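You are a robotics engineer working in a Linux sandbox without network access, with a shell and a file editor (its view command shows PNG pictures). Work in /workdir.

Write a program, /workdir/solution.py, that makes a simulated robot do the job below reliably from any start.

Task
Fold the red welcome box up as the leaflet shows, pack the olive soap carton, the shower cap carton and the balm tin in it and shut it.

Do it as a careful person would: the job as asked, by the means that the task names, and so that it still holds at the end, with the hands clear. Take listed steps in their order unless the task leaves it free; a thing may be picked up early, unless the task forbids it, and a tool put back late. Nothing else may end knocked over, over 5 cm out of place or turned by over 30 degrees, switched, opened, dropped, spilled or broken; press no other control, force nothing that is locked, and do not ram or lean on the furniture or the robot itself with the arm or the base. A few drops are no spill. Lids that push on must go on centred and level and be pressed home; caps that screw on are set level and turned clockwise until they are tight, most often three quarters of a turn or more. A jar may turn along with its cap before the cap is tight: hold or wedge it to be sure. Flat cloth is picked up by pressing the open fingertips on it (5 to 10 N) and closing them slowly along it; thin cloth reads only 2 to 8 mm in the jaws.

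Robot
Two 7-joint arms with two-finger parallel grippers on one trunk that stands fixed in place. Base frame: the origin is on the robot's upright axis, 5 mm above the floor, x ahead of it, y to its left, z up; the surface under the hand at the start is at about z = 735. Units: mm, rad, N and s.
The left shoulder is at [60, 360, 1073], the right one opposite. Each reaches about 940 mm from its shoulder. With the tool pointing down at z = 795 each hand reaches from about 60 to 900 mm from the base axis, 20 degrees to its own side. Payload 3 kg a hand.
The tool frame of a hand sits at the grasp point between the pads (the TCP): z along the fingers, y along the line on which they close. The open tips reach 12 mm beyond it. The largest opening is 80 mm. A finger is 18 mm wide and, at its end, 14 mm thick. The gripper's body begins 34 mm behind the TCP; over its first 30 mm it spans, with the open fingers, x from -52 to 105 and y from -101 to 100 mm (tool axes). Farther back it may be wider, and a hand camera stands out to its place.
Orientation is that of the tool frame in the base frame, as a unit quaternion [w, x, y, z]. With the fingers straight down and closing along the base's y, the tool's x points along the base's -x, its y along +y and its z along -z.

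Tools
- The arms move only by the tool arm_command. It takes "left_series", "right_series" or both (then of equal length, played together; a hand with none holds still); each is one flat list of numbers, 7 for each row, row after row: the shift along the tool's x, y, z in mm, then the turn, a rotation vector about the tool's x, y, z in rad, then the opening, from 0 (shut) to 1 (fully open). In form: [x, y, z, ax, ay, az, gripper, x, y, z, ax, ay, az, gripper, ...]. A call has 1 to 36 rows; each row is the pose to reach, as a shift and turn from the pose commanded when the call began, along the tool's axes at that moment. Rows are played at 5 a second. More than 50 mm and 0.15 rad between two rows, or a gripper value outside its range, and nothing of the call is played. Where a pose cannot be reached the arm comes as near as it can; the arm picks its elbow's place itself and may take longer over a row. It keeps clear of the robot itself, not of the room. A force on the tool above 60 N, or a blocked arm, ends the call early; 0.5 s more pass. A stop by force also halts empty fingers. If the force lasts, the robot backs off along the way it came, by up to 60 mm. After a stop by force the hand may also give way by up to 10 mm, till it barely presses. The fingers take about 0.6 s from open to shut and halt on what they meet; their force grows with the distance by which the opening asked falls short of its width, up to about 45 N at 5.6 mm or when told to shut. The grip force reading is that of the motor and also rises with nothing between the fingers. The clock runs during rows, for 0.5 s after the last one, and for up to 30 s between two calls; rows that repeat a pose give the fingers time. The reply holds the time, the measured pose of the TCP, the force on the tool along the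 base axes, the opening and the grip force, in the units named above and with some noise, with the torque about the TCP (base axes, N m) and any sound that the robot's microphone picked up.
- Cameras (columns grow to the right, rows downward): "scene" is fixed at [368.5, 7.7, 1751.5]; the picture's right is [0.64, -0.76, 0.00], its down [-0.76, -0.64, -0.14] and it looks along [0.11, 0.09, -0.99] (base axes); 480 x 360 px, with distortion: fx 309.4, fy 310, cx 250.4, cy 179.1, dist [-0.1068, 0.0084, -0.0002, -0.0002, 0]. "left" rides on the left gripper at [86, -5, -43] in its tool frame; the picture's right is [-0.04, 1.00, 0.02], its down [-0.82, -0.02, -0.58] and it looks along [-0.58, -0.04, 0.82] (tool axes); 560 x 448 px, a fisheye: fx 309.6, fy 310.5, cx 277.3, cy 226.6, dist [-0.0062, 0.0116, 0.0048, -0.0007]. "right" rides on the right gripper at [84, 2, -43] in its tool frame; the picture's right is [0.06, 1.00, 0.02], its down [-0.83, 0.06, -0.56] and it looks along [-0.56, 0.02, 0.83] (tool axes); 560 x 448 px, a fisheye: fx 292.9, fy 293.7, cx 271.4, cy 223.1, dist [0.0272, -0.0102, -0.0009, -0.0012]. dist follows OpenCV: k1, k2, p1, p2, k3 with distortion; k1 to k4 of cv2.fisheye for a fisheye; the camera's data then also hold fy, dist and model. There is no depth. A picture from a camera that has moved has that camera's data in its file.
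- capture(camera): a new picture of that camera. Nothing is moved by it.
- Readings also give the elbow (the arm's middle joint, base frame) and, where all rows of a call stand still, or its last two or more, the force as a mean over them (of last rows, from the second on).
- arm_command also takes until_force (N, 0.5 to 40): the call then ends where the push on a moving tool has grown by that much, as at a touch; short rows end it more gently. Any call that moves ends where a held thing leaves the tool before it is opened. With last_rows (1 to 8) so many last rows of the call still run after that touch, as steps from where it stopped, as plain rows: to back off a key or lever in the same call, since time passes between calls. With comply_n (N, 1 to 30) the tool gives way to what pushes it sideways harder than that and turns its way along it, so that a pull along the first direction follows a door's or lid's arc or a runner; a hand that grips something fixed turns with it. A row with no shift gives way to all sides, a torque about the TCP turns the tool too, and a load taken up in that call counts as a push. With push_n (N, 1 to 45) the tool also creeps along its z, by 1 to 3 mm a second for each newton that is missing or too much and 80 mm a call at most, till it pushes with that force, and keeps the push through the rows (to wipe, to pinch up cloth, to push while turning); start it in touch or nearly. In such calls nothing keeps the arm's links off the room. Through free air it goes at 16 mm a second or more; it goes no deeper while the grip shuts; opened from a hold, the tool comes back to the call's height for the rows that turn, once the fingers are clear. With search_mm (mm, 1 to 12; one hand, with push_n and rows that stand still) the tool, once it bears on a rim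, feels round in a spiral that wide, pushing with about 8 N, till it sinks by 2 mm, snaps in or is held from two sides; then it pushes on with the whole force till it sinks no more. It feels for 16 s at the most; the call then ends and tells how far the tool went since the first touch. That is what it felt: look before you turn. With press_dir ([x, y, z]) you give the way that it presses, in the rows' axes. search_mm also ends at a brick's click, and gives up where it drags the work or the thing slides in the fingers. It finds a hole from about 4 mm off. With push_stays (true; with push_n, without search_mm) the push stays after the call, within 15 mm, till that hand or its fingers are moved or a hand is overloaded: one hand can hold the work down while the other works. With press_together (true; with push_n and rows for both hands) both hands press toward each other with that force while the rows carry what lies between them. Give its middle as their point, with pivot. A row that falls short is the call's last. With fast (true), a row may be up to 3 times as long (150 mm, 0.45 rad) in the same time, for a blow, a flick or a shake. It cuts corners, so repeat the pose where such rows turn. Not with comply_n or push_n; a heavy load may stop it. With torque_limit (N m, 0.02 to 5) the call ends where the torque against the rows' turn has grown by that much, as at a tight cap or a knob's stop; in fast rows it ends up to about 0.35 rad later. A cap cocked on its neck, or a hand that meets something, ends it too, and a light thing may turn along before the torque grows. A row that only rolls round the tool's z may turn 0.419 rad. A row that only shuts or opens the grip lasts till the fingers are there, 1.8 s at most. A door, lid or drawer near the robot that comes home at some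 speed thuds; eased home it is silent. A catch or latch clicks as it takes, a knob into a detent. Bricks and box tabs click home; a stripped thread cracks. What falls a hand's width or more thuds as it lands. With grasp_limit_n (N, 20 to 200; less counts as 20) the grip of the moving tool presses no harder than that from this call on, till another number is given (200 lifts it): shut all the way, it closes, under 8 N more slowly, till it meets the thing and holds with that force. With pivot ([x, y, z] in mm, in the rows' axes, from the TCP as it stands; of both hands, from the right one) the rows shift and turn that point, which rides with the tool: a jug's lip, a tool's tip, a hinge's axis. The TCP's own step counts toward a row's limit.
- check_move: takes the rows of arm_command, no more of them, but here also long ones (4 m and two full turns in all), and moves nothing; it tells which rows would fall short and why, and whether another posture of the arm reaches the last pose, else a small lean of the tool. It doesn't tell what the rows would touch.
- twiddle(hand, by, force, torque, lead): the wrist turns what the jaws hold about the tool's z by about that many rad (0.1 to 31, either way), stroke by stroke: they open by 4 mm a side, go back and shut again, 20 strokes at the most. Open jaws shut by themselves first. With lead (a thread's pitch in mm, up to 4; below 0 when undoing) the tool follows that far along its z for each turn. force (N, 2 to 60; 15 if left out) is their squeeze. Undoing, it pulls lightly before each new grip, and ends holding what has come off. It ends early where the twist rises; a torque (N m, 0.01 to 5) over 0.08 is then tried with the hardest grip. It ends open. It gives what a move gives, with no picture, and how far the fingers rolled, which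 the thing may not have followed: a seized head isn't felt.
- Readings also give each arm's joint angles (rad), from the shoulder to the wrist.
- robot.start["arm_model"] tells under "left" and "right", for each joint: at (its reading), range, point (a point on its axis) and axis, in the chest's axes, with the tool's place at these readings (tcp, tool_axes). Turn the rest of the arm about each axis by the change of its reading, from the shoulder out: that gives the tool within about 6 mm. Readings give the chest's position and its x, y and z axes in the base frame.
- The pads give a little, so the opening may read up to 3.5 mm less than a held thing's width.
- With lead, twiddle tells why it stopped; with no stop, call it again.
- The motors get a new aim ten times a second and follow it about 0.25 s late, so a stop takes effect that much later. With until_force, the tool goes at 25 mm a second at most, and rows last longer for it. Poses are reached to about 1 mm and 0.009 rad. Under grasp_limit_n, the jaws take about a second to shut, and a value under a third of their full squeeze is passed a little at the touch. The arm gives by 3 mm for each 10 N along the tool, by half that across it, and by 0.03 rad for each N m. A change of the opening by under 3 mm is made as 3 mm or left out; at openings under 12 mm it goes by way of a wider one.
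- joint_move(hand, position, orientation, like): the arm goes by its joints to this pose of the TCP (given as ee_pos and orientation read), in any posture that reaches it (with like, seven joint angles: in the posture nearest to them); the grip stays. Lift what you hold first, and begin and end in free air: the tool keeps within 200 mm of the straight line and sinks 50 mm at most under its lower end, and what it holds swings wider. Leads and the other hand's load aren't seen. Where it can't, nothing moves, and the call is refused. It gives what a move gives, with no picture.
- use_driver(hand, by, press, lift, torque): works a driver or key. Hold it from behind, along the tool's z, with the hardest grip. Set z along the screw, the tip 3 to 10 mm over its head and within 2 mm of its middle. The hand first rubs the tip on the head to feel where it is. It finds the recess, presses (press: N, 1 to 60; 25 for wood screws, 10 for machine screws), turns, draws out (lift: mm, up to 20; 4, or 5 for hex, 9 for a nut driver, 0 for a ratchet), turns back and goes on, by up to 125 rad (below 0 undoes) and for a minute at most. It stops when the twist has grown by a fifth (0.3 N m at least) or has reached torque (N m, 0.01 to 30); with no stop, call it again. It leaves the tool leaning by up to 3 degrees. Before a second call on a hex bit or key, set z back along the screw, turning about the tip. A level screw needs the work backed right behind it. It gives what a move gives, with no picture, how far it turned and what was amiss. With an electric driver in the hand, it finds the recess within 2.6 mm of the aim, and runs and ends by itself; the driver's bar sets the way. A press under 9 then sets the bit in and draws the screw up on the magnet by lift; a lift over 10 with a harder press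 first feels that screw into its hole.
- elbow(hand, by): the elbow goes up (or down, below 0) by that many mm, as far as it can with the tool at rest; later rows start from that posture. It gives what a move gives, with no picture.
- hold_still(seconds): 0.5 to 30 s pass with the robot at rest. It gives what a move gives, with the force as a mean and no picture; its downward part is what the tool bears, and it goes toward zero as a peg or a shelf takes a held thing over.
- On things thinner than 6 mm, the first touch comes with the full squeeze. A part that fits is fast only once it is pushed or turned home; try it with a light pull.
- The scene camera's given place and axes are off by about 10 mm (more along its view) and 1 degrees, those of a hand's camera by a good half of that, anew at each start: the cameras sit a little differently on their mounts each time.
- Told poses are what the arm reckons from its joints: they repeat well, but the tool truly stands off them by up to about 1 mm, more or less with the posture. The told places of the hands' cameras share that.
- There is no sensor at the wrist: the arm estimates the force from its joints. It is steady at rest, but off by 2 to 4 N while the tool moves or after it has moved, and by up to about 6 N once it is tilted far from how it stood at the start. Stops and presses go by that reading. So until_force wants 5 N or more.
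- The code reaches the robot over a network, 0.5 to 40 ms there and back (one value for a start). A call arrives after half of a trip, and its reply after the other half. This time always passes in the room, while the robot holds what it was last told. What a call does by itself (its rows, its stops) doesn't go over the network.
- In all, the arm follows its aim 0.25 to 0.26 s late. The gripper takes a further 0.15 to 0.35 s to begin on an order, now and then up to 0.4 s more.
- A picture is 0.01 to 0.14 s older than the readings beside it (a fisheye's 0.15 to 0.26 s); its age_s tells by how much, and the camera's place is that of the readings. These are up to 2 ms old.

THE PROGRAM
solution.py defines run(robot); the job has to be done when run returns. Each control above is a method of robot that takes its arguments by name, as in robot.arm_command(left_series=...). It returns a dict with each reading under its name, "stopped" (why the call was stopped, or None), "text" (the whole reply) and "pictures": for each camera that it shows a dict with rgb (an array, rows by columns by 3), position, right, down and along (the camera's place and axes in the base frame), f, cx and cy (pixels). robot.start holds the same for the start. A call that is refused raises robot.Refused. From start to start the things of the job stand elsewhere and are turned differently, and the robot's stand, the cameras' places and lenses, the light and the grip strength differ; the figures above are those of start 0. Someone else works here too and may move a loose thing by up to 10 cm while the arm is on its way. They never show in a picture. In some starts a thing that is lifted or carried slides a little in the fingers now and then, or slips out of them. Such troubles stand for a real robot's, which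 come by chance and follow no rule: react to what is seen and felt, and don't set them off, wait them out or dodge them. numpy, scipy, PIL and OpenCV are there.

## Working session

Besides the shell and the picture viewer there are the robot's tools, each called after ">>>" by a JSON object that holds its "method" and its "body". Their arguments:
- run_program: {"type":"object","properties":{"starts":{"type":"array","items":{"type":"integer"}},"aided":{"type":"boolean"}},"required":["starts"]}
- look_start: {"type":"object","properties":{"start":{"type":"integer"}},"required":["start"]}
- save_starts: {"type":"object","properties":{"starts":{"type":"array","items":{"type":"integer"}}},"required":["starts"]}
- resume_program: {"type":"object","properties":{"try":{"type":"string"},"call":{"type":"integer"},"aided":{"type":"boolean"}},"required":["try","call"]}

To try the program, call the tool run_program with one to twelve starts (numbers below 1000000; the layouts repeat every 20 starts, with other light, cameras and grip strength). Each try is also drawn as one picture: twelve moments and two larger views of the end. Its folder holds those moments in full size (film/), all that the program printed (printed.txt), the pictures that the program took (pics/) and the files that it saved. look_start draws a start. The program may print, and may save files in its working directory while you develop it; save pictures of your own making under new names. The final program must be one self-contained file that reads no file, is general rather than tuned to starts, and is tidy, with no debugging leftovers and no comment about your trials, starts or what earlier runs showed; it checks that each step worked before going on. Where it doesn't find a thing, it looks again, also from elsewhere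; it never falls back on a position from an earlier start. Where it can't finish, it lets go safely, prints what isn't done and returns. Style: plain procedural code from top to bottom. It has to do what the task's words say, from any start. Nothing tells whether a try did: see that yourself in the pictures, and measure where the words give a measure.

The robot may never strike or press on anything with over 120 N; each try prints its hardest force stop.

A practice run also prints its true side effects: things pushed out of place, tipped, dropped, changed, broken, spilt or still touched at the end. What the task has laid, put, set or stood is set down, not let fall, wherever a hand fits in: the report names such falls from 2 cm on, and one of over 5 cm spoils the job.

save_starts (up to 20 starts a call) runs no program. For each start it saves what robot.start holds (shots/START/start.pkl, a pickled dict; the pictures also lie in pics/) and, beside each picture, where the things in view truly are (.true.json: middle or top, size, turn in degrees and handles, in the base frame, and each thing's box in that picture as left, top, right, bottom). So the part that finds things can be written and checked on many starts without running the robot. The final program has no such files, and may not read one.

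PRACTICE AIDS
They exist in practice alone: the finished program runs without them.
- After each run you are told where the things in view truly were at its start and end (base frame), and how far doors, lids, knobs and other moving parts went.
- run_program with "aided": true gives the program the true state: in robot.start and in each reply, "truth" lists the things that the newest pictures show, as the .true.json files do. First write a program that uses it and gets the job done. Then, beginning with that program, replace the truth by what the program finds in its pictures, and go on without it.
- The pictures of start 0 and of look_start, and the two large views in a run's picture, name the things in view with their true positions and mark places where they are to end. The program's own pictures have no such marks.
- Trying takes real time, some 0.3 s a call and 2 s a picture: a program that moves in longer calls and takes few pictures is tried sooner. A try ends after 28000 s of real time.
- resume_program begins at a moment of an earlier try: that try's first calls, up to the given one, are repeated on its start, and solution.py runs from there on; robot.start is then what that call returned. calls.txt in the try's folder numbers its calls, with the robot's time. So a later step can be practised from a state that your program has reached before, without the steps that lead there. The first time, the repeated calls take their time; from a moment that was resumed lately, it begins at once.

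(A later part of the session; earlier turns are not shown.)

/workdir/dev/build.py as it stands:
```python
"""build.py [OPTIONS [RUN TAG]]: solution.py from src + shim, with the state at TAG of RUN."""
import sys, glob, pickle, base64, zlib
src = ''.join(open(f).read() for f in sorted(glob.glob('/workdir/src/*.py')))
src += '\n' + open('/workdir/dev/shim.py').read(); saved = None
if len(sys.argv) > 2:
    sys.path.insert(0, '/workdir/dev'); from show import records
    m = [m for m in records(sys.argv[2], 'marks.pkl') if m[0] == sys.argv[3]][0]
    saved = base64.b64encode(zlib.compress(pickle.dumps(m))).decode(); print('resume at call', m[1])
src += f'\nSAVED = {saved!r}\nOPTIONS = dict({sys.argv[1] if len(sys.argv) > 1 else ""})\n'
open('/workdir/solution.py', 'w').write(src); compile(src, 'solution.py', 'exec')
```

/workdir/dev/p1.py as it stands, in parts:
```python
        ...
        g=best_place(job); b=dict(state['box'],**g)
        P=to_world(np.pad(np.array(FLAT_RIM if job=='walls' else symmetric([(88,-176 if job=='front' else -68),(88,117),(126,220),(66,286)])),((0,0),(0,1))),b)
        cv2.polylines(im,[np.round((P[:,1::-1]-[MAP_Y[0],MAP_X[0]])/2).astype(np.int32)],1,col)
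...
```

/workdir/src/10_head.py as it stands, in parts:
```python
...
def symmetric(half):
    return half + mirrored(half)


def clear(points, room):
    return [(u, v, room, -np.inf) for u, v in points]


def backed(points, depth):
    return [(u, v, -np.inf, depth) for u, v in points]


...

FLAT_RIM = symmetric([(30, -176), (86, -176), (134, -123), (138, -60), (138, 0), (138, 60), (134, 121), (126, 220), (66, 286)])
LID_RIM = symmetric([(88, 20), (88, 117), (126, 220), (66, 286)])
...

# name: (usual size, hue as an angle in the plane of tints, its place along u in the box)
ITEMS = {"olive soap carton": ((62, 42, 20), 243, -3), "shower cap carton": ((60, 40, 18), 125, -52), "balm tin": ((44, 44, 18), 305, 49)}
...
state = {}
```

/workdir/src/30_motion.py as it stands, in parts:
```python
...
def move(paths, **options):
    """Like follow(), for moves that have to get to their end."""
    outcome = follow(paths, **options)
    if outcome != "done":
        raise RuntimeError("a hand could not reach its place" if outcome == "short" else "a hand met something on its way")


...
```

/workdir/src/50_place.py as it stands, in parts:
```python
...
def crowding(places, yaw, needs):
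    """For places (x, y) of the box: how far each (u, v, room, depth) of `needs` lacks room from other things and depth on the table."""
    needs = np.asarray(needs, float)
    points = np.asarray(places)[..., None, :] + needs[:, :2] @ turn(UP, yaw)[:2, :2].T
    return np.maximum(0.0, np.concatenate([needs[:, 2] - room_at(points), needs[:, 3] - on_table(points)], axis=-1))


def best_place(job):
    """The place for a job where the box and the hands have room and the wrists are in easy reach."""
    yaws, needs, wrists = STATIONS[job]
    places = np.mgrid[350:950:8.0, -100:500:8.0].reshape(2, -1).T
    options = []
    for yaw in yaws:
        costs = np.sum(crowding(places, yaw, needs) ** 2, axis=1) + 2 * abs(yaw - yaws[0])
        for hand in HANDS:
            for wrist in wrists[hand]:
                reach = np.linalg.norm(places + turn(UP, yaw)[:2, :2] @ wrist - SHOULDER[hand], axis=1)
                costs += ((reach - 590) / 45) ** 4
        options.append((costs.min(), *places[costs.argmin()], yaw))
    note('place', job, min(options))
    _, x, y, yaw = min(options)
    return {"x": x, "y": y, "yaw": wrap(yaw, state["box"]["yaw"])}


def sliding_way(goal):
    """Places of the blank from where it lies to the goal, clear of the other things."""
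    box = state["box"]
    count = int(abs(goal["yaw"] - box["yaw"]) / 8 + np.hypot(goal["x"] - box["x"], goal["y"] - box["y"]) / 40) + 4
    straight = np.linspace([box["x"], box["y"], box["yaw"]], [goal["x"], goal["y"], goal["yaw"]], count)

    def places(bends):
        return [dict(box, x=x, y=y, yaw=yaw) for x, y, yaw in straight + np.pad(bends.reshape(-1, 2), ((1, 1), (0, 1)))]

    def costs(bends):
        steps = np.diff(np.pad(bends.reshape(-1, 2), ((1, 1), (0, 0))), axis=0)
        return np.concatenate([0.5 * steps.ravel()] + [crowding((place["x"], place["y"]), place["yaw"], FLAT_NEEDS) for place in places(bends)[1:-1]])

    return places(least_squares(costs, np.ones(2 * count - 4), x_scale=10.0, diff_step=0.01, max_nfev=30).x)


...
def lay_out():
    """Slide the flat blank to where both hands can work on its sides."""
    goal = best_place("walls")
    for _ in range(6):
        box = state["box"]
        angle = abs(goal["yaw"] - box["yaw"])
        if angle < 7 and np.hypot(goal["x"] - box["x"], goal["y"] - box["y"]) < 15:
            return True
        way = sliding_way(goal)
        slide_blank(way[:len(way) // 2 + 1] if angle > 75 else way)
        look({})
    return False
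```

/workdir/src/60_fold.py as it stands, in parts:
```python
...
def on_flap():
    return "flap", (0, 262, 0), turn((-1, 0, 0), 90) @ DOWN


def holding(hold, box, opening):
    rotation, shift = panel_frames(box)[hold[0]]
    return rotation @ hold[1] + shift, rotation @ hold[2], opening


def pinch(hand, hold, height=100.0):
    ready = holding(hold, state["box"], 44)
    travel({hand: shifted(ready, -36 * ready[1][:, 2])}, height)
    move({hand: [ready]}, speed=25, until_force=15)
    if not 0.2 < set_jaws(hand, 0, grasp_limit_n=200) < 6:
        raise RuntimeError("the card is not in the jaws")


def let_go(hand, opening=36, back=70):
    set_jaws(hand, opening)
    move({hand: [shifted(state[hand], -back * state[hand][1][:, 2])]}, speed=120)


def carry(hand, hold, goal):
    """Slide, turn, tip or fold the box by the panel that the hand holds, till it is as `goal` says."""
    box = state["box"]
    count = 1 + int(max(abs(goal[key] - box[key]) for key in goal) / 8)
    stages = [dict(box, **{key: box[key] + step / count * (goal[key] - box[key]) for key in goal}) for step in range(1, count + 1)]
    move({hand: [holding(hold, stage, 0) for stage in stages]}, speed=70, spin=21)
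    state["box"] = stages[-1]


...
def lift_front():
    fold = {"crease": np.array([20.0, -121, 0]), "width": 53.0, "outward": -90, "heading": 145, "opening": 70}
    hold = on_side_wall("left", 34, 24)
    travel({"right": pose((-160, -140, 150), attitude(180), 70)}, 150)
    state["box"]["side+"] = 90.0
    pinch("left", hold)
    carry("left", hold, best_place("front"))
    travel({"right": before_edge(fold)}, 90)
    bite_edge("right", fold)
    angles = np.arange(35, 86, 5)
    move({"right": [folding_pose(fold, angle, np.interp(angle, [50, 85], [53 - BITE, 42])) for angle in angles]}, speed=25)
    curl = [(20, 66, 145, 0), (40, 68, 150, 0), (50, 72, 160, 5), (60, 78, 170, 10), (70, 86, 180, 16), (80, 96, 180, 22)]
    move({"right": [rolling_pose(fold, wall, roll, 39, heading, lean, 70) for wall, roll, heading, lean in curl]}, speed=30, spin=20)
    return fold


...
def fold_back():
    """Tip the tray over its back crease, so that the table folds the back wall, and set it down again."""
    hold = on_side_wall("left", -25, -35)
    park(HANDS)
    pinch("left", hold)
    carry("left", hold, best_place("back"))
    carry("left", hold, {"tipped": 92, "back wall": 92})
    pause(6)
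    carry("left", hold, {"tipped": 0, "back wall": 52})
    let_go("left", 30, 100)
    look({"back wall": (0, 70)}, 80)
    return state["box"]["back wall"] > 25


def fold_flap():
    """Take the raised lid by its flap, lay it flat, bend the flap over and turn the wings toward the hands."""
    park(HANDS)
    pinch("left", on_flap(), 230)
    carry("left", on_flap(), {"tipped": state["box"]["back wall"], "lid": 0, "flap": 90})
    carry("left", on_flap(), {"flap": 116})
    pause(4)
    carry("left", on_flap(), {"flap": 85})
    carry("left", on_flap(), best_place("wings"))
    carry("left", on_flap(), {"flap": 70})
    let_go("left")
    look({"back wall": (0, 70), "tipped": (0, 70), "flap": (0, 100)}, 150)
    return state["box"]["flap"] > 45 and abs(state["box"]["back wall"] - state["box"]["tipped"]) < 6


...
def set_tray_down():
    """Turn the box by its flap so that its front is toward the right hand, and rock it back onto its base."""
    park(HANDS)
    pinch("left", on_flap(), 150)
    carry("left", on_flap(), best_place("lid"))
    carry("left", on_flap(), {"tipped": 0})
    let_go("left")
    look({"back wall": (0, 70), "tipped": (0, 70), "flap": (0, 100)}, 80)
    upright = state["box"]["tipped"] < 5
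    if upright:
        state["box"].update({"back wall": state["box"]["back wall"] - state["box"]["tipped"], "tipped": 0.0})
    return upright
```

View /workdir/tmp/a.png

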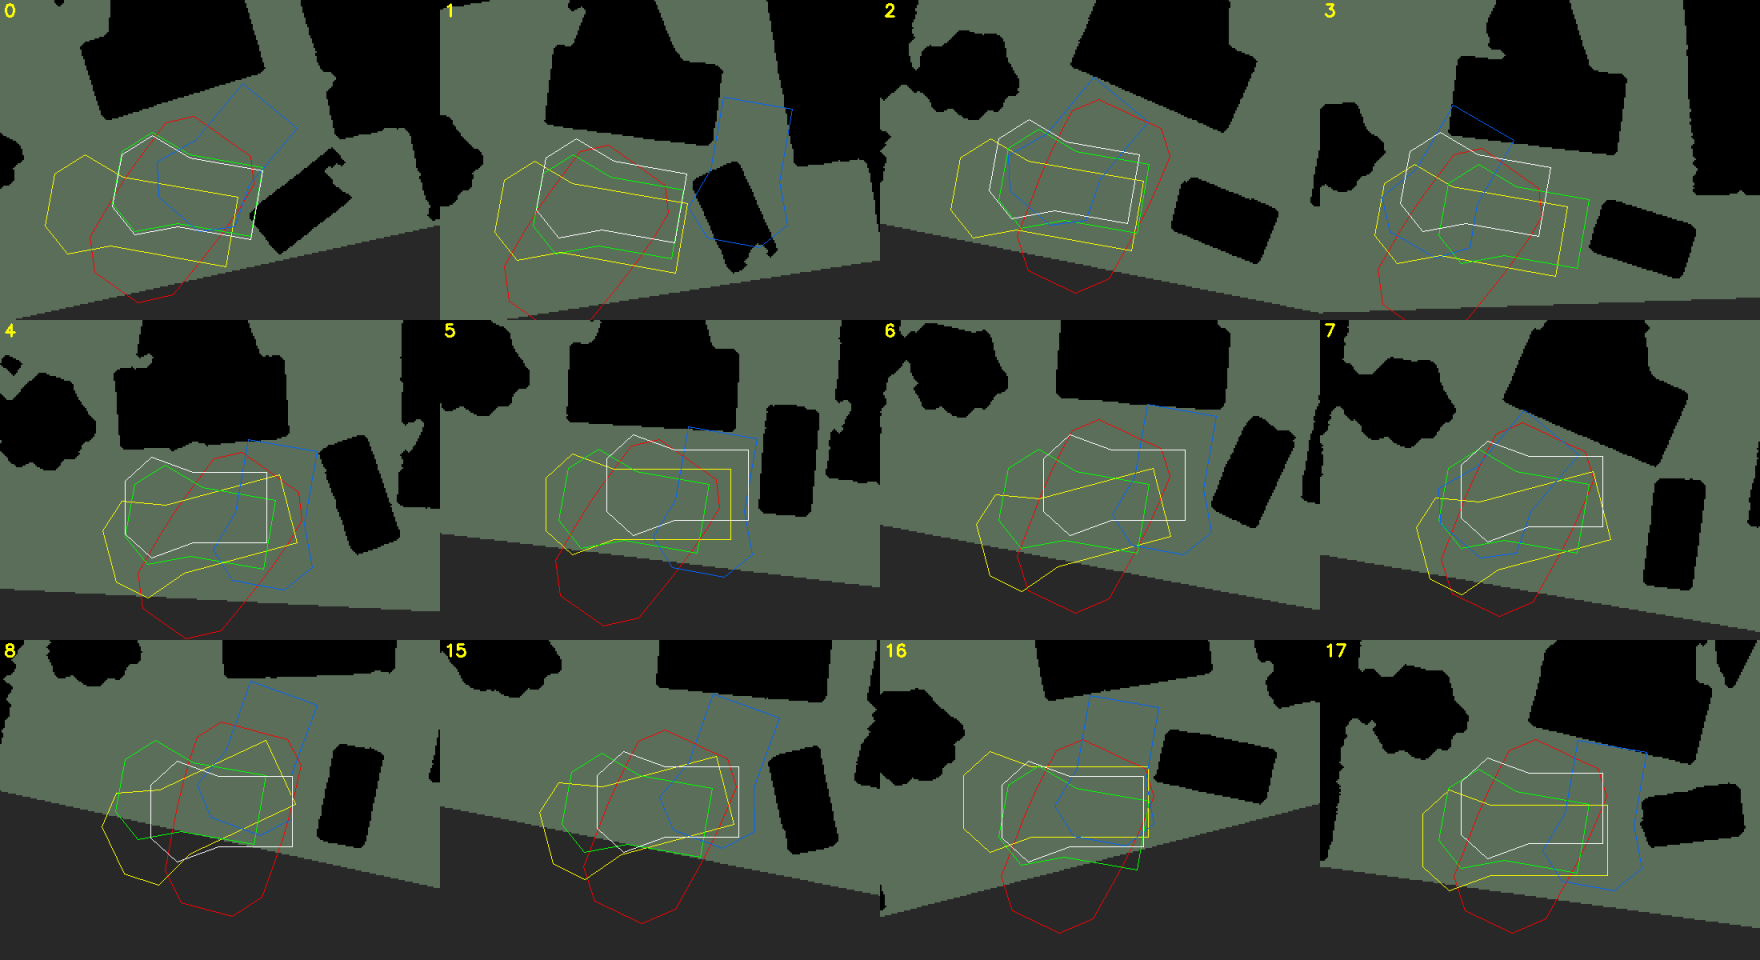

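```bash
cd /workdir && python3 - <<'E'
import re
p='src/10_head.py'; s=open(p).read()
s=s.replace('''def clear(points, room):''','''def around(outline):
    """Points all along an outline, so close together that no other thing fits between them."""
    sides = zip(np.array(outline, float), np.roll(outline, -1, axis=0))
    return [point for start, end in sides for point in np.linspace(start, end, int(np.linalg.norm(end - start) / 40) + 1, endpoint=False)]


def clear(points, room):''')
a=s.index('FLAT_RIM ='); b=s.index('# name: (usual size')
s=s[:a]+'''LID_RIM = [(88, 117), (126, 175), (126, 220), (66, 286)]
FLAT_NEEDS = clear(around(symmetric([(86, -176), (136, -123), (136, 121)] + LID_RIM[2:])), 28) + backed([(0, 55)], 55)
CHANNEL_NEEDS = clear(around(symmetric([(88, -176)] + LID_RIM)), 22) + backed([(0, 55)], 55)
TRAY_NEEDS = clear(around(symmetric([(88, -70)] + LID_RIM)), 22) + backed([(0, 55)], 55)
TIPPED_NEEDS = clear(around(symmetric([(88, -45)] + LID_RIM[:3] + [(78, 260)])), 22) + backed([(0, 120)], 55)

# job: (the box's turns, the best first; the room and table that the box needs; what the hands need; where the wrists get to)
STATIONS = {
    "walls": ((65, 55, 75, 85), FLAT_NEEDS, clear([(-175, 0), (175, 0)], 20) + clear([(250, 70), (220, -90)], 0) + backed(symmetric([(60, 25)]), 25),
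              {"left": [(150, 0), (140, 75), (110, -110)], "right": [(-150, 0), (-140, -75), (-110, 110), (-94, 0)]}),
    "front": ((15, -10, 0, 25, 35, 45), CHANNEL_NEEDS, clear([(-45, -270), (-20, -225)], 25) + clear([(195, 60)], 0) + backed([(-87, -66)], 60),
              {"left": [(86, 123), (86, -170)], "right": [(0, -228), (30, -60)]}),
    "back": ((5, -10, 15, 25, 35), TRAY_NEEDS, clear([(195, -60), (195, 150)], 0) + backed([(-40, 66), (0, 180)], 50),
             {"left": [(86, -170), (86, 280), (0, 400), (0, 136)], "right": [(-150, 80)]}),
    "wings": ((70, 60, 80, 50, 40), TIPPED_NEEDS, clear(symmetric([(170, 197)]), 20) + clear([(245, 267), (215, 107)], 0) + backed(symmetric([(46, 230)]), 25),
              {"left": [(150, 197), (84, 197), (0, 245)], "right": [(-150, 197), (-84, 197)]}),
    "lid": ((10, -10, 0, 20, 30, 40), TRAY_NEEDS, clear([(-86, -180), (130, 0)], 5) + backed([(0, 0), (0, 150)], 60) + backed([(-87, -66)], 10),
            {"left": [(-28, 400), (-28, 50), (0, 350)], "right": [(55, 0), (-86, -220)]}),
}

'''+s[b:]
open(p,'w').write(s)

p='src/50_place.py'; s=open(p).read()
s=s.replace('''    yaws, needs, wrists = STATIONS[job]''','''    yaws, box_needs, hand_needs, wrists = STATIONS[job]''')
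s=s.replace('crowding(places, yaw, needs) ** 2, axis=1) + 2','crowding(places, yaw, box_needs + hand_needs) ** 2, axis=1) + 2')
s=s.replace('costs += ((reach - 590) / 45) ** 4','costs += np.maximum((reach - 590) / 45, (560 - reach) / 55) ** 4')
s=s.replace('''def sliding_way(goal):
    """Places of the blank from where it lies to the goal, clear of the other things."""''','''def sliding_way(goal, needs):
    """Places of the box from where it lies to the goal, clear of the other things."""''')
s=s.replace('place["yaw"], FLAT_NEEDS) for','place["yaw"], needs) for').replace('way = sliding_way(goal)','way = sliding_way(goal, FLAT_NEEDS)')
open(p,'w').write(s)

p='src/60_fold.py'; s=open(p).read()
s=s.replace('''def carry(hand, hold, goal):
    """Slide, turn, tip or fold the box by the panel that the hand holds, till it is as `goal` says."""
    box = state["box"]
    count = 1 + int(max(abs(goal[key] - box[key]) for key in goal) / 8)
    stages = [dict(box, **{key: box[key] + step / count * (goal[key] - box[key]) for key in goal}) for step in range(1, count + 1)]
    move({hand: [holding(hold, stage, 0) for stage in stages]}, speed=70, spin=21)
    state["box"] = stages[-1]
''','''def lead(hand, hold, stages):
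    move({hand: [holding(hold, stage, 0) for stage in stages]}, speed=70, spin=21)
    state["box"] = stages[-1]


def carry(hand, hold, goal):
    """Tip or fold the box by the panel that the hand holds, till its angles are as `goal` says."""
    box = state["box"]
    count = 1 + int(max(abs(goal[key] - box[key]) for key in goal) / 8)
    lead(hand, hold, [dict(box, **{key: box[key] + step / count * (goal[key] - box[key]) for key in goal}) for step in range(1, count + 1)])


def slide_to(job, hold):
    """Slide the box, by the panel that the left hand holds, to the best place for a job."""
    lead("left", hold, sliding_way(best_place(job), STATIONS[job][1])[1:])
''')
s=s.replace('carry("left", hold, best_place("front"))','slide_to("front", hold)').replace('carry("left", hold, best_place("back"))','slide_to("back", hold)')
s=s.replace('''    carry("left", on_flap(), {"flap": 85})
    carry("left", on_flap(), best_place("wings"))
    carry("left", on_flap(), {"flap": 70})
    let_go("left")
''','''    carry("left", on_flap(), {"flap": 88})
    slide_to("wings", on_flap())
    let_go("left", 56)
    state["box"]["flap"] = 70.0
''')
s=s.replace('''    pinch("left", on_flap(), 150)
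    carry("left", on_flap(), best_place("lid"))
    carry("left", on_flap(), {"tipped": 0})
''','''    state["box"]["flap"] = 86.0
    pinch("left", on_flap(), 150, 60)
    slide_to("lid", on_flap())
    carry("left", on_flap(), {"tipped": 0, "flap": 70})
''')
s=s.replace('''def pinch(hand, hold, height=100.0):
    ready = holding(hold, state["box"], 44)''','''def pinch(hand, hold, height=100.0, opening=44.0):
    ready = holding(hold, state["box"], opening)''')
open(p,'w').write(s)
p='dev/p1.py'; s=open(p).read()
s=s.replace("np.array(FLAT_RIM if job=='walls' else symmetric([(88,-176 if job=='front' else -68),(88,117),(126,220),(66,286)]))","np.array(STATIONS[job][1])[:-1,:2]")
open(p,'w').write(s)
E
python3 dev/p1.py
```

```text
0 walls(510,236,65)c27 front(462,292,-10)c128 back(526,172,5)c37 wings(686,84,50)c59 lid(486,164,-10)c133
1 walls(454,284,55)c78 front(422,260,-10)c72 back(454,172,-10)c94 wings(550,180,40)c432 lid(502,164,-10)c132
2 walls(542,156,65)c8 front(502,228,-10)c88 back(526,164,5)c36 wings(710,92,70)c13 lid(534,100,-10)c96
3 walls(438,292,55)c102 front(414,236,-10)c68 back(438,132,-10)c90 wings(534,140,40)c521 lid(478,140,-10)c132
4 walls(486,124,55)c37 front(470,140,15)c12 back(486,100,-10)c44 wings(598,-28,40)c96 lid(550,12,0)c73
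5 walls(518,148,65)c15 front(550,148,0)c81 back(526,164,5)c36 wings(654,12,80)c61 lid(582,-4,0)c49
6 walls(542,156,65)c8 front(510,164,15)c30 back(526,164,5)c36 wings(710,20,70)c3 lid(582,-36,0)c47
7 walls(542,156,65)c8 front(470,172,15)c17 back(526,164,5)c36 wings(686,140,70)c53 lid(558,60,0)c68
8 walls(614,108,75)c84 front(606,164,25)c551 back(598,116,-10)c183 wings(758,20,70)c0 lid(574,-4,0)c51
15 walls(590,132,65)c36 front(574,156,25)c284 back(566,100,-10)c104 wings(766,-4,70)c0 lid(574,12,0)c54
16 walls(550,196,65)c11 front(606,220,-10)c343 back(534,172,5)c38 wings(742,108,70)c8 lid(582,84,10)c135
17 walls(542,156,65)c8 front(486,180,15)c22 back(526,164,5)c36 wings(678,4,70)c13 lid(582,-12,0)c49
```

View /workdir/tmp/a.png

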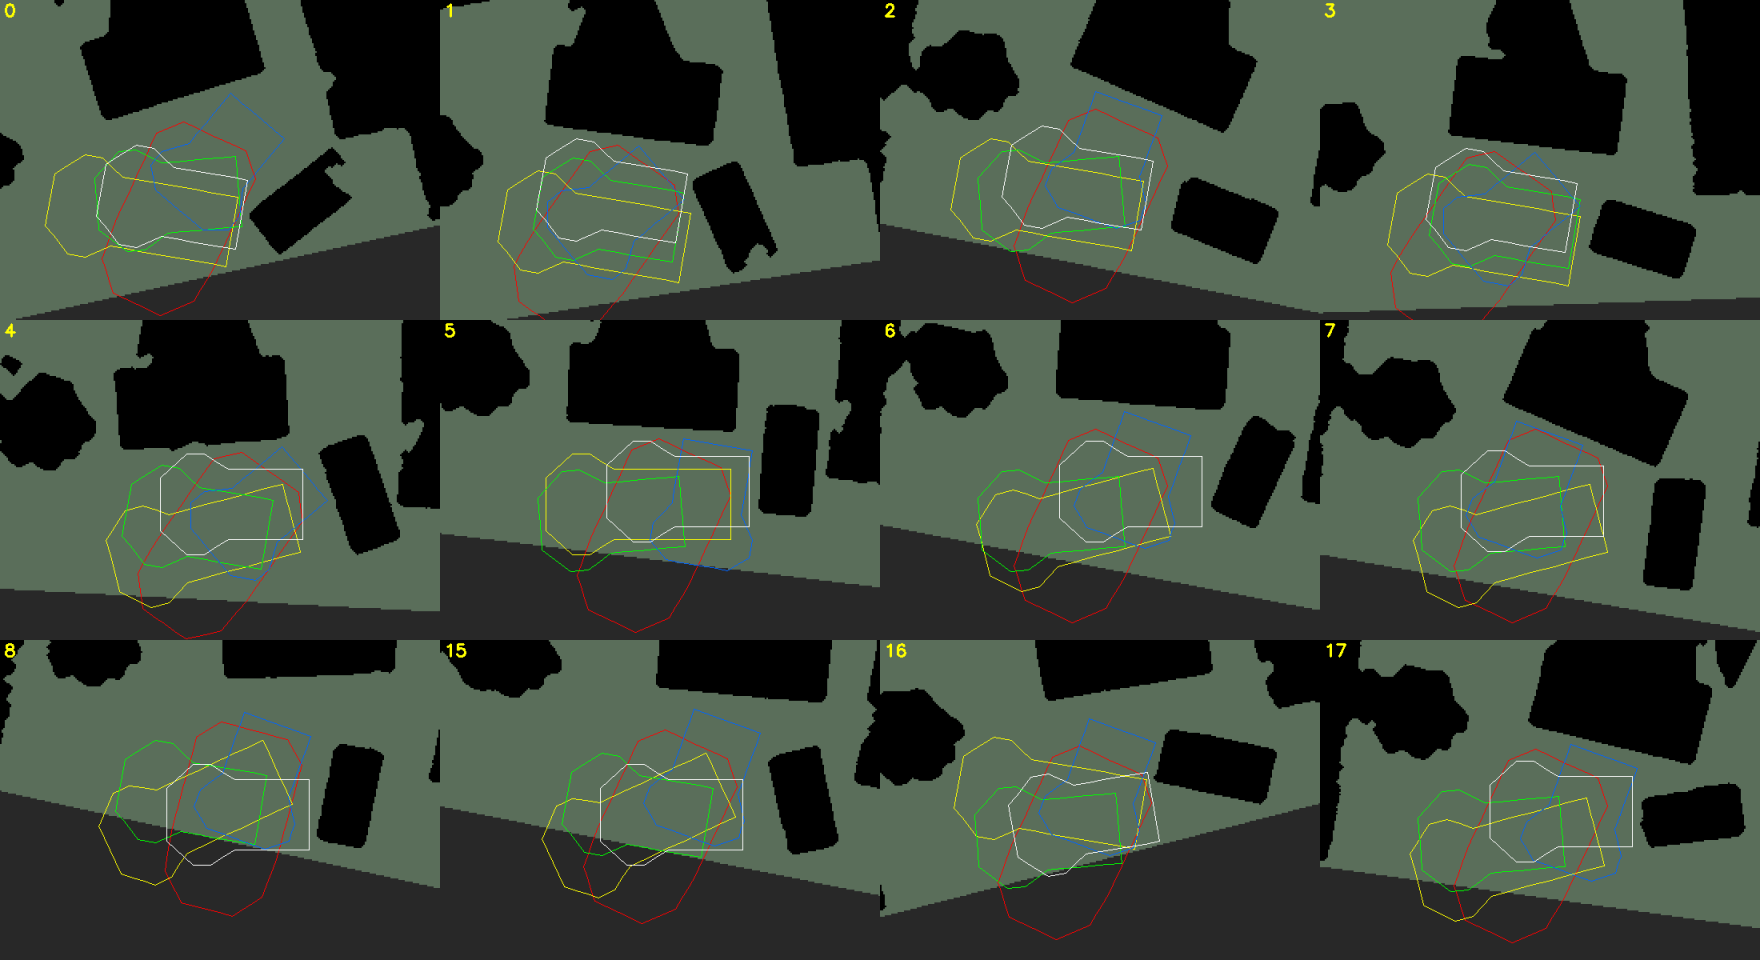

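```bash
cd /workdir && python3 dev/build.py "tolerate=1"
```

```text
(no output)
```

>>> {"method": "run_program", "body": {"starts": [1,5,6,8], "aided": true}}

```text
start 1: the program ran to its end; ended at 141 s after 79 calls; force stops 0; side effects: none; picture: runs/039_start1/film.png
truly, at the start (base frame, mm): red welcome box middle [469.0, 268.0, 738.0], turned -10.0 degrees; olive soap carton middle [461.0, -18.0, 751.0], turned -38.0 degrees; red welcome box inside top [469.0, 270.0, 740.0], turned -10.0 degrees; shower cap carton middle [384.0, -62.0, 750.0], turned -19.0 degrees; balm tin middle [541.0, -16.0, 749.0], turned -73.0 degrees; toiletries tray middle [468.0, -37.0, 743.0], turned -66.0 degrees; red welcome box right back ear middle [595.0, 339.0, 738.0], turned to 0.0 degrees (shut 90.0, open 0.0); red welcome box right lid wing middle [600.0, 430.0, 738.0], turned to 0.0 degrees (shut 90.0, open 0.0); red welcome box back wall middle [485.0, 359.0, 738.0], turned to -0.0 degrees (shut 90.0, open 0.0); red welcome box lid middle [500.0, 445.0, 738.0], turned to -0.0 degrees (shut 90.0, open 0.0); red welcome box right side middle [580.0, 249.0, 738.0], turned to -0.0 degrees (shut 90.0, open 0.0); red welcome box inner wall middle [444.0, 121.0, 738.0], turned to -0.0 degrees (shut 90.0, open 0.0); red welcome box lid flap middle [514.0, 526.0, 738.0], turned to 0.0 degrees (shut 90.0, open 0.0); box leaflet middle [766.0, 214.0, 870.0], turned -98.0 degrees; red welcome box wall top middle [448.0, 149.0, 738.0], turned to -0.0 degrees (shut 90.0, open 0.0); red welcome box left lid wing middle [401.0, 465.0, 738.0], turned to 0.0 degrees (shut 90.0, open 0.0)
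truly, at the end (base frame, mm): red welcome box middle [461.0, 308.0, 738.0], turned 53.0 degrees; olive soap carton middle [461.0, -18.0, 751.0], turned -38.0 degrees; red welcome box inside top [460.0, 309.0, 740.0], turned 53.0 degrees; shower cap carton middle [384.0, -62.0, 750.0], turned -19.0 degrees; balm tin middle [541.0, -16.0, 749.0], turned -73.0 degrees; red welcome box right back ear middle [443.0, 437.0, 763.0], turned to -1.3 degrees (shut 90.0, open 0.0); red welcome box right side middle [516.0, 381.0, 764.0], turned to 79.7 degrees (shut 90.0, open 0.0); red welcome box left back ear middle [331.0, 288.0, 763.0], turned to -0.1 degrees (shut 90.0, open 0.0); red welcome box left side middle [405.0, 233.0, 763.0], turned to 71.5 degrees (shut 90.0, open 0.0); red welcome box right lid wing middle [376.0, 498.0, 738.0], turned to 0.1 degrees (shut 90.0, open 0.0); red welcome box right front ear middle [590.0, 326.0, 763.0], turned to -1.3 degrees (shut 90.0, open 0.0); red welcome box back wall middle [387.0, 364.0, 738.0], turned to -0.0 degrees (shut 90.0, open 0.0); red welcome box left lid wing middle [255.0, 337.0, 738.0], turned to 0.1 degrees (shut 90.0, open 0.0); red welcome box left front ear middle [479.0, 177.0, 763.0], turned to -0.1 degrees (shut 90.0, open 0.0); red welcome box lid middle [318.0, 416.0, 738.0], turned to 0.0 degrees (shut 90.0, open 0.0); red welcome box front wall middle [535.0, 253.0, 738.0], turned to -0.0 degrees (shut 90.0, open 0.0)
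truly, parts that move: red welcome box right back ear turns from 90 (shut) to 0 (open) degrees: 0 at the start, -1.6 to 0 on the way, -1.3 at the end; red welcome box right lid wing turns from 90 (shut) to 0 (open) degrees: 0 at the start, 0 to 0.1 on the way, 0.1 at the end; red welcome box back wall turns from 90 (shut) to 0 (open) degrees: -0 at the start, -0 to -0 on the way, -0 at the end; red welcome box lid turns from 90 (shut) to 0 (open) degrees: -0 at the start, -0 to -0 on the way, 0 at the end; red welcome box right side turns from 90 (shut) to 0 (open) degrees: -0 at the start, -0 to 135.1 on the way, 79.7 at the end; red welcome box inner wall turns from 90 (shut) to 0 (open) degrees: -0 at the start, -0 to -0 on the way, 0 at the end; red welcome box lid flap turns from 90 (shut) to 0 (open) degrees: 0 at the start, 0 to 0 on the way, -0 at the end; red welcome box wall top turns from 90 (shut) to 0 (open) degrees: -0 at the start, -0 to 0.1 on the way, 0.1 at the end
Not yet done: fold up the sides - a hand could not reach its place

start 5: the program ran to its end; ended at 192 s after 99 calls; force stops 0; side effects: none; picture: runs/039_start5/film.png
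truly, at the start (base frame, mm): red welcome box middle [571.0, 240.0, 732.0], turned -6.0 degrees; olive soap carton middle [733.0, -164.0, 744.0], turned -75.0 degrees; red welcome box inside top [571.0, 241.0, 734.0], turned -6.0 degrees; shower cap carton middle [643.0, -167.0, 744.0], turned 122.0 degrees; balm tin middle [574.0, -179.0, 744.0], turned -84.0 degrees; fire extinguisher middle [736.0, -398.0, 899.0], turned 173.0 degrees; red welcome box left side middle [460.0, 252.0, 732.0], turned to -0.0 degrees (shut 90.0, open 0.0); red welcome box left back ear middle [470.0, 343.0, 732.0], turned to 0.0 degrees (shut 90.0, open 0.0); red welcome box left front ear middle [449.0, 160.0, 732.0], turned to -0.0 degrees (shut 90.0, open 0.0); red welcome box back wall middle [581.0, 331.0, 732.0], turned to -0.0 degrees (shut 90.0, open 0.0); red welcome box front wall middle [561.0, 148.0, 732.0], turned to -0.0 degrees (shut 90.0, open 0.0); red welcome box wall top middle [557.0, 119.0, 732.0], turned to -0.0 degrees (shut 90.0, open 0.0); red welcome box inner wall middle [554.0, 91.0, 732.0], turned to -0.0 degrees (shut 90.0, open 0.0); red welcome box left lid wing middle [491.0, 432.0, 732.0], turned to 0.0 degrees (shut 90.0, open 0.0); red welcome box lid middle [591.0, 418.0, 732.0], turned to -0.0 degrees (shut 90.0, open 0.0); red welcome box right side middle [682.0, 227.0, 732.0], turned to -0.0 degrees (shut 90.0, open 0.0)
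truly, at the end (base frame, mm): red welcome box middle [518.0, 150.0, 732.0], turned 62.0 degrees; olive soap carton middle [733.0, -164.0, 744.0], turned -75.0 degrees; red welcome box inside top [516.0, 151.0, 734.0], turned 62.0 degrees; shower cap carton middle [643.0, -167.0, 744.0], turned 122.0 degrees; balm tin middle [574.0, -179.0, 744.0], turned -84.0 degrees; red welcome box right back ear middle [479.0, 273.0, 757.0], turned to -1.1 degrees (shut 90.0, open 0.0); red welcome box left back ear middle [428.0, 119.0, 766.0], turned to 87.0 degrees (shut 90.0, open 0.0); red welcome box left side middle [473.0, 65.0, 756.0], turned to 69.3 degrees (shut 90.0, open 0.0); red welcome box right side middle [560.0, 230.0, 758.0], turned to 80.6 degrees (shut 90.0, open 0.0); red welcome box left front ear middle [544.0, 59.0, 766.0], turned to 86.1 degrees (shut 90.0, open 0.0); red welcome box right lid wing middle [403.0, 324.0, 732.0], turned to 0.5 degrees (shut 90.0, open 0.0); red welcome box left lid wing middle [309.0, 145.0, 732.0], turned to 0.0 degrees (shut 90.0, open 0.0); red welcome box back wall middle [436.0, 193.0, 732.0], turned to 0.0 degrees (shut 90.0, open 0.0); red welcome box right front ear middle [642.0, 188.0, 757.0], turned to -1.1 degrees (shut 90.0, open 0.0); red welcome box lid middle [359.0, 233.0, 732.0], turned to -0.1 degrees (shut 90.0, open 0.0); red welcome box front wall middle [599.0, 107.0, 732.0], turned to 0.1 degrees (shut 90.0, open 0.0)
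truly, parts that move: red welcome box left side turns from 90 (shut) to 0 (open) degrees: -0 at the start, -0 to 133.7 on the way, 69.3 at the end; red welcome box left back ear turns from 90 (shut) to 0 (open) degrees: 0 at the start, 0 to 153 on the way, 87 at the end; red welcome box left front ear turns from 90 (shut) to 0 (open) degrees: -0 at the start, -0 to 151.4 on the way, 86.1 at the end; red welcome box back wall turns from 90 (shut) to 0 (open) degrees: -0 at the start, -0.1 to 0.1 on the way, 0 at the end; red welcome box front wall turns from 90 (shut) to 0 (open) degrees: -0 at the start, -0 to 0.1 on the way, 0.1 at the end; red welcome box wall top turns from 90 (shut) to 0 (open) degrees: -0 at the start, -0 to -0 on the way, -0 at the end; red welcome box inner wall turns from 90 (shut) to 0 (open) degrees: -0 at the start, -0 to -0 on the way, 0 at the end; red welcome box left lid wing turns from 90 (shut) to 0 (open) degrees: 0 at the start, 0 to 0 on the way, 0 at the end
Not yet done: fold in the ears - a hand met something on its way

start 6: the program ran to its end; ended at 781 s after 367 calls; force stops 0; side effects: none; picture: runs/039_start6/film.png
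truly, at the start (base frame, mm): red welcome box middle [564.0, 238.0, 742.0], turned -168.0 degrees; olive soap carton middle [622.0, -251.0, 754.0], turned 123.0 degrees; red welcome box inside top [565.0, 237.0, 743.0], turned -168.0 degrees; shower cap carton middle [703.0, -271.0, 753.0], turned -88.0 degrees; balm tin middle [562.0, -171.0, 753.0], turned -33.0 degrees; red welcome box right side middle [454.0, 216.0, 742.0], turned to -0.0 degrees (shut 90.0, open 0.0); red welcome box right front ear middle [436.0, 306.0, 742.0], turned to -0.0 degrees (shut 90.0, open 0.0); red welcome box front wall middle [546.0, 329.0, 742.0], turned to -0.0 degrees (shut 90.0, open 0.0); red welcome box wall top middle [540.0, 357.0, 742.0], turned to -0.0 degrees (shut 90.0, open 0.0); red welcome box inner wall middle [534.0, 385.0, 742.0], turned to -0.0 degrees (shut 90.0, open 0.0); red welcome box right back ear middle [473.0, 126.0, 742.0], turned to 0.0 degrees (shut 90.0, open 0.0); red welcome box back wall middle [583.0, 148.0, 742.0], turned to -0.0 degrees (shut 90.0, open 0.0); red welcome box left side middle [674.0, 261.0, 742.0], turned to -0.0 degrees (shut 90.0, open 0.0); red welcome box left front ear middle [655.0, 352.0, 742.0], turned to -0.0 degrees (shut 90.0, open 0.0); toiletries tray middle [625.0, -229.0, 747.0], turned 66.0 degrees; red welcome box right lid wing middle [502.0, 39.0, 742.0], turned to 0.0 degrees (shut 90.0, open 0.0)
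truly, at the end (base frame, mm): red welcome box right back ear middle [640.0, 40.0, 767.0], turned to 89.5 degrees (shut 90.0, open 0.0); red welcome box left lid wing middle [503.0, -22.0, 774.0], turned to 93.9 degrees (shut 90.0, open 0.0); red welcome box left side middle [497.0, -26.0, 767.0], turned to 89.3 degrees (shut 90.0, open 0.0); red welcome box wall top middle [585.0, -88.0, 793.0], turned to 89.4 degrees (shut 90.0, open 0.0); red welcome box right lid wing middle [664.0, -18.0, 774.0], turned to 93.8 degrees (shut 90.0, open 0.0); red welcome box right side middle [670.0, -22.0, 767.0], turned to 89.9 degrees (shut 90.0, open 0.0); red welcome box back wall middle [582.0, 44.0, 767.0], turned to 87.5 degrees (shut 90.0, open 0.0); red welcome box lid middle [583.0, -17.0, 793.0], turned to 92.4 degrees (shut 90.0, open 0.0); red welcome box lid flap middle [585.0, -79.0, 772.0], turned to 87.2 degrees (shut 90.0, open 0.0); red welcome box front wall middle [585.0, -91.0, 767.0], turned to 89.4 degrees (shut 90.0, open 0.0); red welcome box inner wall middle [585.0, -84.0, 768.0], turned to 89.9 degrees (shut 90.0, open 0.0); box leaflet middle [895.0, 42.0, 873.0], turned -94.0 degrees; toiletries tray middle [625.0, -235.0, 747.0], turned 67.0 degrees; fire extinguisher middle [673.0, -490.0, 908.0], turned 169.0 degrees
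truly, parts that move: red welcome box right side turns from 90 (shut) to 0 (open) degrees: -0 at the start, -0 to 135.2 on the way, 89.9 at the end; red welcome box right front ear turns from 90 (shut) to 0 (open) degrees: -0 at the start, -1.8 to 152.8 on the way, 89.6 at the end; red welcome box front wall turns from 90 (shut) to 0 (open) degrees: -0 at the start, -0 to 90.7 on the way, 89.4 at the end; red welcome box wall top turns from 90 (shut) to 0 (open) degrees: -0 at the start, -0 to 92.8 on the way, 89.4 at the end; red welcome box inner wall turns from 90 (shut) to 0 (open) degrees: -0 at the start, -0 to 107.5 on the way, 89.9 at the end; red welcome box right back ear turns from 90 (shut) to 0 (open) degrees: 0 at the start, -1.8 to 154.3 on the way, 89.5 at the end; red welcome box back wall turns from 90 (shut) to 0 (open) degrees: -0 at the start, -0.3 to 90.5 on the way, 87.5 at the end; red welcome box left side turns from 90 (shut) to 0 (open) degrees: -0 at the start, -0 to 134.9 on the way, 89.3 at the end
Not yet done: fold and lock the front wall

start 8: the program ran to its end; ended at 115 s after 74 calls; force stops 1, the hardest at 62 N; side effects: none; picture: runs/039_start8/film.png
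truly, at the start (base frame, mm): red welcome box middle [686.0, 209.0, 741.0], turned 158.0 degrees; olive soap carton middle [622.0, -185.0, 754.0], turned -103.0 degrees; red welcome box inside top [685.0, 208.0, 742.0], turned 158.0 degrees; shower cap carton middle [533.0, -172.0, 752.0], turned 102.0 degrees; balm tin middle [707.0, -176.0, 752.0], turned -24.0 degrees; red welcome box right side middle [582.0, 252.0, 741.0], turned to -0.0 degrees (shut 90.0, open 0.0); red welcome box right front ear middle [618.0, 337.0, 741.0], turned to -0.0 degrees (shut 90.0, open 0.0); red welcome box right back ear middle [547.0, 167.0, 741.0], turned to 0.0 degrees (shut 90.0, open 0.0); red welcome box front wall middle [721.0, 294.0, 741.0], turned to -0.0 degrees (shut 90.0, open 0.0); red welcome box back wall middle [650.0, 124.0, 741.0], turned to -0.0 degrees (shut 90.0, open 0.0); red welcome box wall top middle [732.0, 321.0, 741.0], turned to -0.0 degrees (shut 90.0, open 0.0); red welcome box inner wall middle [743.0, 347.0, 741.0], turned to -0.0 degrees (shut 90.0, open 0.0); red welcome box left side middle [789.0, 166.0, 741.0], turned to -0.0 degrees (shut 90.0, open 0.0); red welcome box right lid wing middle [523.0, 79.0, 741.0], turned to 0.0 degrees (shut 90.0, open 0.0); red welcome box lid middle [617.0, 44.0, 741.0], turned to -0.0 degrees (shut 90.0, open 0.0); red welcome box left front ear middle [825.0, 252.0, 741.0], turned to -0.0 degrees (shut 90.0, open 0.0)
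truly, at the end (base frame, mm): red welcome box middle [606.0, 105.0, 741.0], turned 97.0 degrees; olive soap carton middle [622.0, -185.0, 754.0], turned -103.0 degrees; red welcome box inside top [604.0, 105.0, 742.0], turned 97.0 degrees; shower cap carton middle [533.0, -172.0, 752.0], turned 102.0 degrees; balm tin middle [707.0, -176.0, 752.0], turned -24.0 degrees; red welcome box left back ear middle [528.0, -17.0, 741.0], turned to 0.1 degrees (shut 90.0, open 0.0); red welcome box right side middle [593.0, 217.0, 741.0], turned to -0.0 degrees (shut 90.0, open 0.0); red welcome box right back ear middle [502.0, 205.0, 741.0], turned to 0.9 degrees (shut 90.0, open 0.0); red welcome box left lid wing middle [437.0, -17.0, 741.0], turned to 0.1 degrees (shut 90.0, open 0.0); red welcome box left side middle [620.0, -6.0, 741.0], turned to 0.0 degrees (shut 90.0, open 0.0); red welcome box right front ear middle [685.0, 227.0, 741.0], turned to 0.1 degrees (shut 90.0, open 0.0); red welcome box back wall middle [514.0, 94.0, 741.0], turned to 0.1 degrees (shut 90.0, open 0.0); toiletries tray middle [617.0, -173.0, 745.0], turned -102.0 degrees; red welcome box lid middle [428.0, 84.0, 741.0], turned to -0.2 degrees (shut 90.0, open 0.0); red welcome box right lid wing middle [413.0, 184.0, 741.0], turned to 0.0 degrees (shut 90.0, open 0.0); red welcome box front wall middle [698.0, 116.0, 741.0], turned to 0.0 degrees (shut 90.0, open 0.0)
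truly, parts that move: red welcome box right side turns from 90 (shut) to 0 (open) degrees: -0 at the start, -0 to -0 on the way, -0 at the end; red welcome box right front ear turns from 90 (shut) to 0 (open) degrees: -0 at the start, -0 to 0.1 on the way, 0.1 at the end; red welcome box right back ear turns from 90 (shut) to 0 (open) degrees: 0 at the start, 0 to 0.9 on the way, 0.9 at the end; red welcome box front wall turns from 90 (shut) to 0 (open) degrees: -0 at the start, -0 to -0 on the way, 0 at the end; red welcome box back wall turns from 90 (shut) to 0 (open) degrees: -0 at the start, -0 to 0.1 on the way, 0.1 at the end; red welcome box wall top turns from 90 (shut) to 0 (open) degrees: -0 at the start, -0 to 0.1 on the way, 0.1 at the end; red welcome box inner wall turns from 90 (shut) to 0 (open) degrees: -0 at the start, -0 to -0 on the way, -0 at the end; red welcome box left side turns from 90 (shut) to 0 (open) degrees: -0 at the start, -0 to -0 on the way, 0 at the end
Not yet done: turn it to the hands - a hand met something on its way
```

```bash
cd /workdir; for s in 1 5 6 8; do echo "=== $s"; cut -c1-230 runs/039_start$s/log.txt | grep -v '^$' | grep -v 'survey 0\|touch\|\^\^'; done
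```

```text
=== 1
# 0 survey
       -0.64529751]), 'right': array([ 0.53754525, -4.27974472,  2.22209583,  0.03173614,  0.00819585,
        0.31980436])}
# 16 lay_out
# place walls (np.float64(78.01591143729685), np.float64(454.0), np.float64(284.0), 55)
# look lay_out wrong 0.006 share 0.09 0.94 x=437(+17,+1) y=282(+2,0) yaw=27(+28,0)
# look lay_out wrong 0.008 share 0.93 0.94 x=442(+12,0) y=283(+1,0) yaw=43(+12,0)
# look lay_out wrong 0.009 share 0.94 0.93 x=445(+9,0) y=284(0,0) yaw=48(+7,0)
# 49 fold_sides
# Traceback (most recent call last):
  File "solution.py", line 798, in fold_sides
    fold_up(hand, holder, "side", 0, 138, 10)
  File "solution.py", line 789, in fold_up
    carry_over(hand, fold, final, dwell)
  File "solution.py", line 775, in carry_over
    move({hand: [folding_pose(fold, angle, radius, np.interp(angle, [40, 110], [0, 12])) for angle, radius in zip(angles, radii)]}, speed=30)
  File "solution.py", line 264, in move
    raise RuntimeError("a hand could not reach its place" if outcome == "short" else "a hand met something on its way")
RuntimeError: a hand could not reach its place
# look fold_sides wrong 0.138 share 0.47 0.65 x=461(-16,0) y=308(-25,-1) yaw=53(-5,0)
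# NoneType: None
=== 5
# 0 survey
        0.24730425]), 'right': array([-1.64121134,  5.25890248,  2.68079549, -0.06450214, -0.07287363,
        0.17373652])}
# 16 lay_out
# place walls (np.float64(15.167595930888012), np.float64(518.0), np.float64(148.0), 65)
# look lay_out wrong 0.008 share 0.58 0.82 x=513(+5,0) y=156(-8,0) yaw=52(+13,0)
# look lay_out wrong 0.010 share 0.80 0.80 x=516(+2,+1) y=149(-1,-1) yaw=62(+3,0)
# 38 fold_sides
# look fold_sides wrong 0.007 share 0.70 0.70 x=517(0,+2) y=150(-1,0) yaw=62(0,0) S+=80(-2,+3) S-=79(0,+1)
# 68 fold_ears
# Traceback (most recent call last):
  File "solution.py", line 874, in fold_ears_of
    pinch(holder, hold)
  File "solution.py", line 820, in pinch
    travel({hand: shifted(ready, -36 * ready[1][:, 2])}, height)
  File "solution.py", line 297, in travel
    move(across, wait=1)
  File "solution.py", line 264, in move
    raise RuntimeError("a hand could not reach its place" if outcome == "short" else "a hand met something on its way")
RuntimeError: a hand met something on its way
# look fold_ears wrong 0.008 share 0.68 0.68 x=518(+1,+2) y=150(0,-1) yaw=62
# NoneType: None
=== 6
# 0 survey
       -0.00787248]), 'right': array([ 3.63337481, -5.23969615,  3.37661587,  0.37578601,  0.25992359,
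       -0.60039928])}
# 16 lay_out
# place walls (np.float64(8.171686995693433), np.float64(542.0), np.float64(156.0), 65)
# look lay_out wrong 0.005 share 0.07 0.93 x=570(-17,0) y=192(+4,+1) yaw=147(-21,0)
# look lay_out wrong 0.004 share 0.92 0.92 x=559(-3,0) y=173(+1,0) yaw=117(-11,0)
# look lay_out wrong 0.005 share 0.88 0.89 x=546(-4,0) y=152(+4,0) yaw=77(-12,0)
# look lay_out wrong 0.005 share 0.90 0.90 x=544(-2,+1) y=155(+1,0) yaw=68(-3,0)
# 60 fold_sides
# look fold_sides wrong 0.005 share 0.87 0.87 x=545(-1,+1) y=156(-2,0) yaw=68(0,0) S+=80(-1,+1) S-=80(-1,+3)
# 90 fold_ears
# look fold_ears wrong 0.005 share 0.90 0.89 x=544(+2,+1) y=157(-1,0) yaw=68(0,0) FE+=87(-2,+2) FE-=85(0,+2) BE+=88(-3,-1) BE-=87(-2,-1) S+=71(-1,+1) S-=80(0,+3)
# 136 fold_front
# place front (np.float64(30.22812837079886), np.float64(510.0), np.float64(164.0), 15)
# look fold_front wrong 0.019 share 0.44 0.67 x=499(+11,0) y=147(+17,-1) yaw=25(-10,0) FW=51(+39,-1)
# NoneType: None
# 176 fold_front+
# place front (np.float64(30.22812837079886), np.float64(510.0), np.float64(164.0), 15)
# look fold_front+ wrong 0.006 share 0.89 0.89 x=511(-1,0) y=168(-4,0) yaw=15(0,0) FW=89(+1,0)
# 207 fold_back
# place back (np.float64(35.677353540723075), np.float64(526.0), np.float64(164.0), 5)
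# look fold_back wrong 0.007 share 0.83 0.85 x=525(+1,-1) y=165(-1,-1) yaw=5(0,0) BW=41(+11,0)
# 222 fold_flap
# place wings (np.float64(2.8033595451078686), np.float64(710.0), np.float64(12.0), 70)
# look fold_flap wrong 0.072 share 0.76 0.76 x=709(+1,+1) y=11(+1,0) yaw=70(0,0) BW=39(+1,0) tipped=39(+1,0) FL=66(+4,0)
# 239 fold_wings
# look fold_wings wrong 0.070 share 0.76 0.75 x=709(+2,+1) y=11(0,0) yaw=70(0,0) BW=39(0,+1) tipped=39 FL=66 W+=94(-2,+4) W-=94(-2,+6)
# 269 set_tray_down
# place lid (np.float64(46.833441330353374), np.float64(582.0), np.float64(-20.0), 0)
# look set_tray_down wrong 0.030 share 0.90 0.89 x=584(-2,0) y=-22(+2,0) yaw=0(0,0) BW=39(+1,-1) tipped=0(0,-1) FL=66(+4,+5)
# 283 pack
# 284 pack oliv
# pick {'heading': 123.0, 'width': 42.1, 'opening': 60.1, 'room': 9.0, 'place': [621.3, -250.3], 'height': 11.6}
# down [-3.49266432  3.19739649 10.28017112] 42.0
# 302 pack show
# pick {'heading': 181.9, 'width': 60.6, 'opening': 78.6, 'room': 9.0, 'place': [702.7, -270.2], 'height': 12.9}
# down [-51.50330824   0.75930009  11.3803391 ] 58.0
# 320 pack balm
# pick {'heading': 169.1, 'width': 45.7, 'opening': 63.7, 'room': 9.0, 'place': [561.8, -170.1], 'height': 12.3}
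# down [49.08006518  2.36030549 11.1802431 ] 45.8
# look pack balm wrong 0.100 share 0.90 0.90 x=584(-1,0) y=-21(0,0) yaw=0(0,0) BW=39(0,-1)
# 342 shut
# look shut wrong 0.020 share 0.84 0.96 x=583 y=-24(+2,0) yaw=1(-1,0) BW=88(0,-1) LID=92(-1,+1)
# 367 end
=== 8
# 0 survey
       -0.2838311 ]), 'right': array([-1.43302141, -5.73587917, -5.48707697,  0.18134966,  0.10220766,
        0.1011993 ])}
# 16 lay_out
# place walls (np.float64(83.80731960127576), np.float64(614.0), np.float64(108.0), 75)
# look lay_out wrong 0.006 share 0.05 0.93 x=666(-15,+1) y=178(-17,+1) yaw=143(-27,0)
# look lay_out wrong 0.006 share 0.05 0.91 x=638(-24,+2) y=126(-18,+1) yaw=117(-42,0)
# look lay_out wrong 0.005 share 0.09 0.90 x=620(-6,+2) y=110(-2,+1) yaw=103(-28,0)
# look lay_out wrong 0.006 share 0.08 0.89 x=611(+3,+2) y=107(+1,+1) yaw=99(-24,0)
# Traceback (most recent call last):
  File "solution.py", line 1277, in try_step
    if step():
  File "solution.py", line 722, in lay_out
    slide_blank(way[:len(way) // 2 + 1] if angle > 75 else way)
  File "solution.py", line 692, in slide_blank
    move({hand: [(to_world(spots[hand], place), grips[hand][1], 0) for place in way[1:]] for hand in HANDS}, speed=50)
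  File "solution.py", line 264, in move
    raise RuntimeError("a hand could not reach its place" if outcome == "short" else "a hand met something on its way")
RuntimeError: a hand met something on its way
# look lay_out wrong 0.006 share 0.88 0.88 x=606(+7,+2) y=105(+2,+1) yaw=97(+2,0)
# NoneType: None
```

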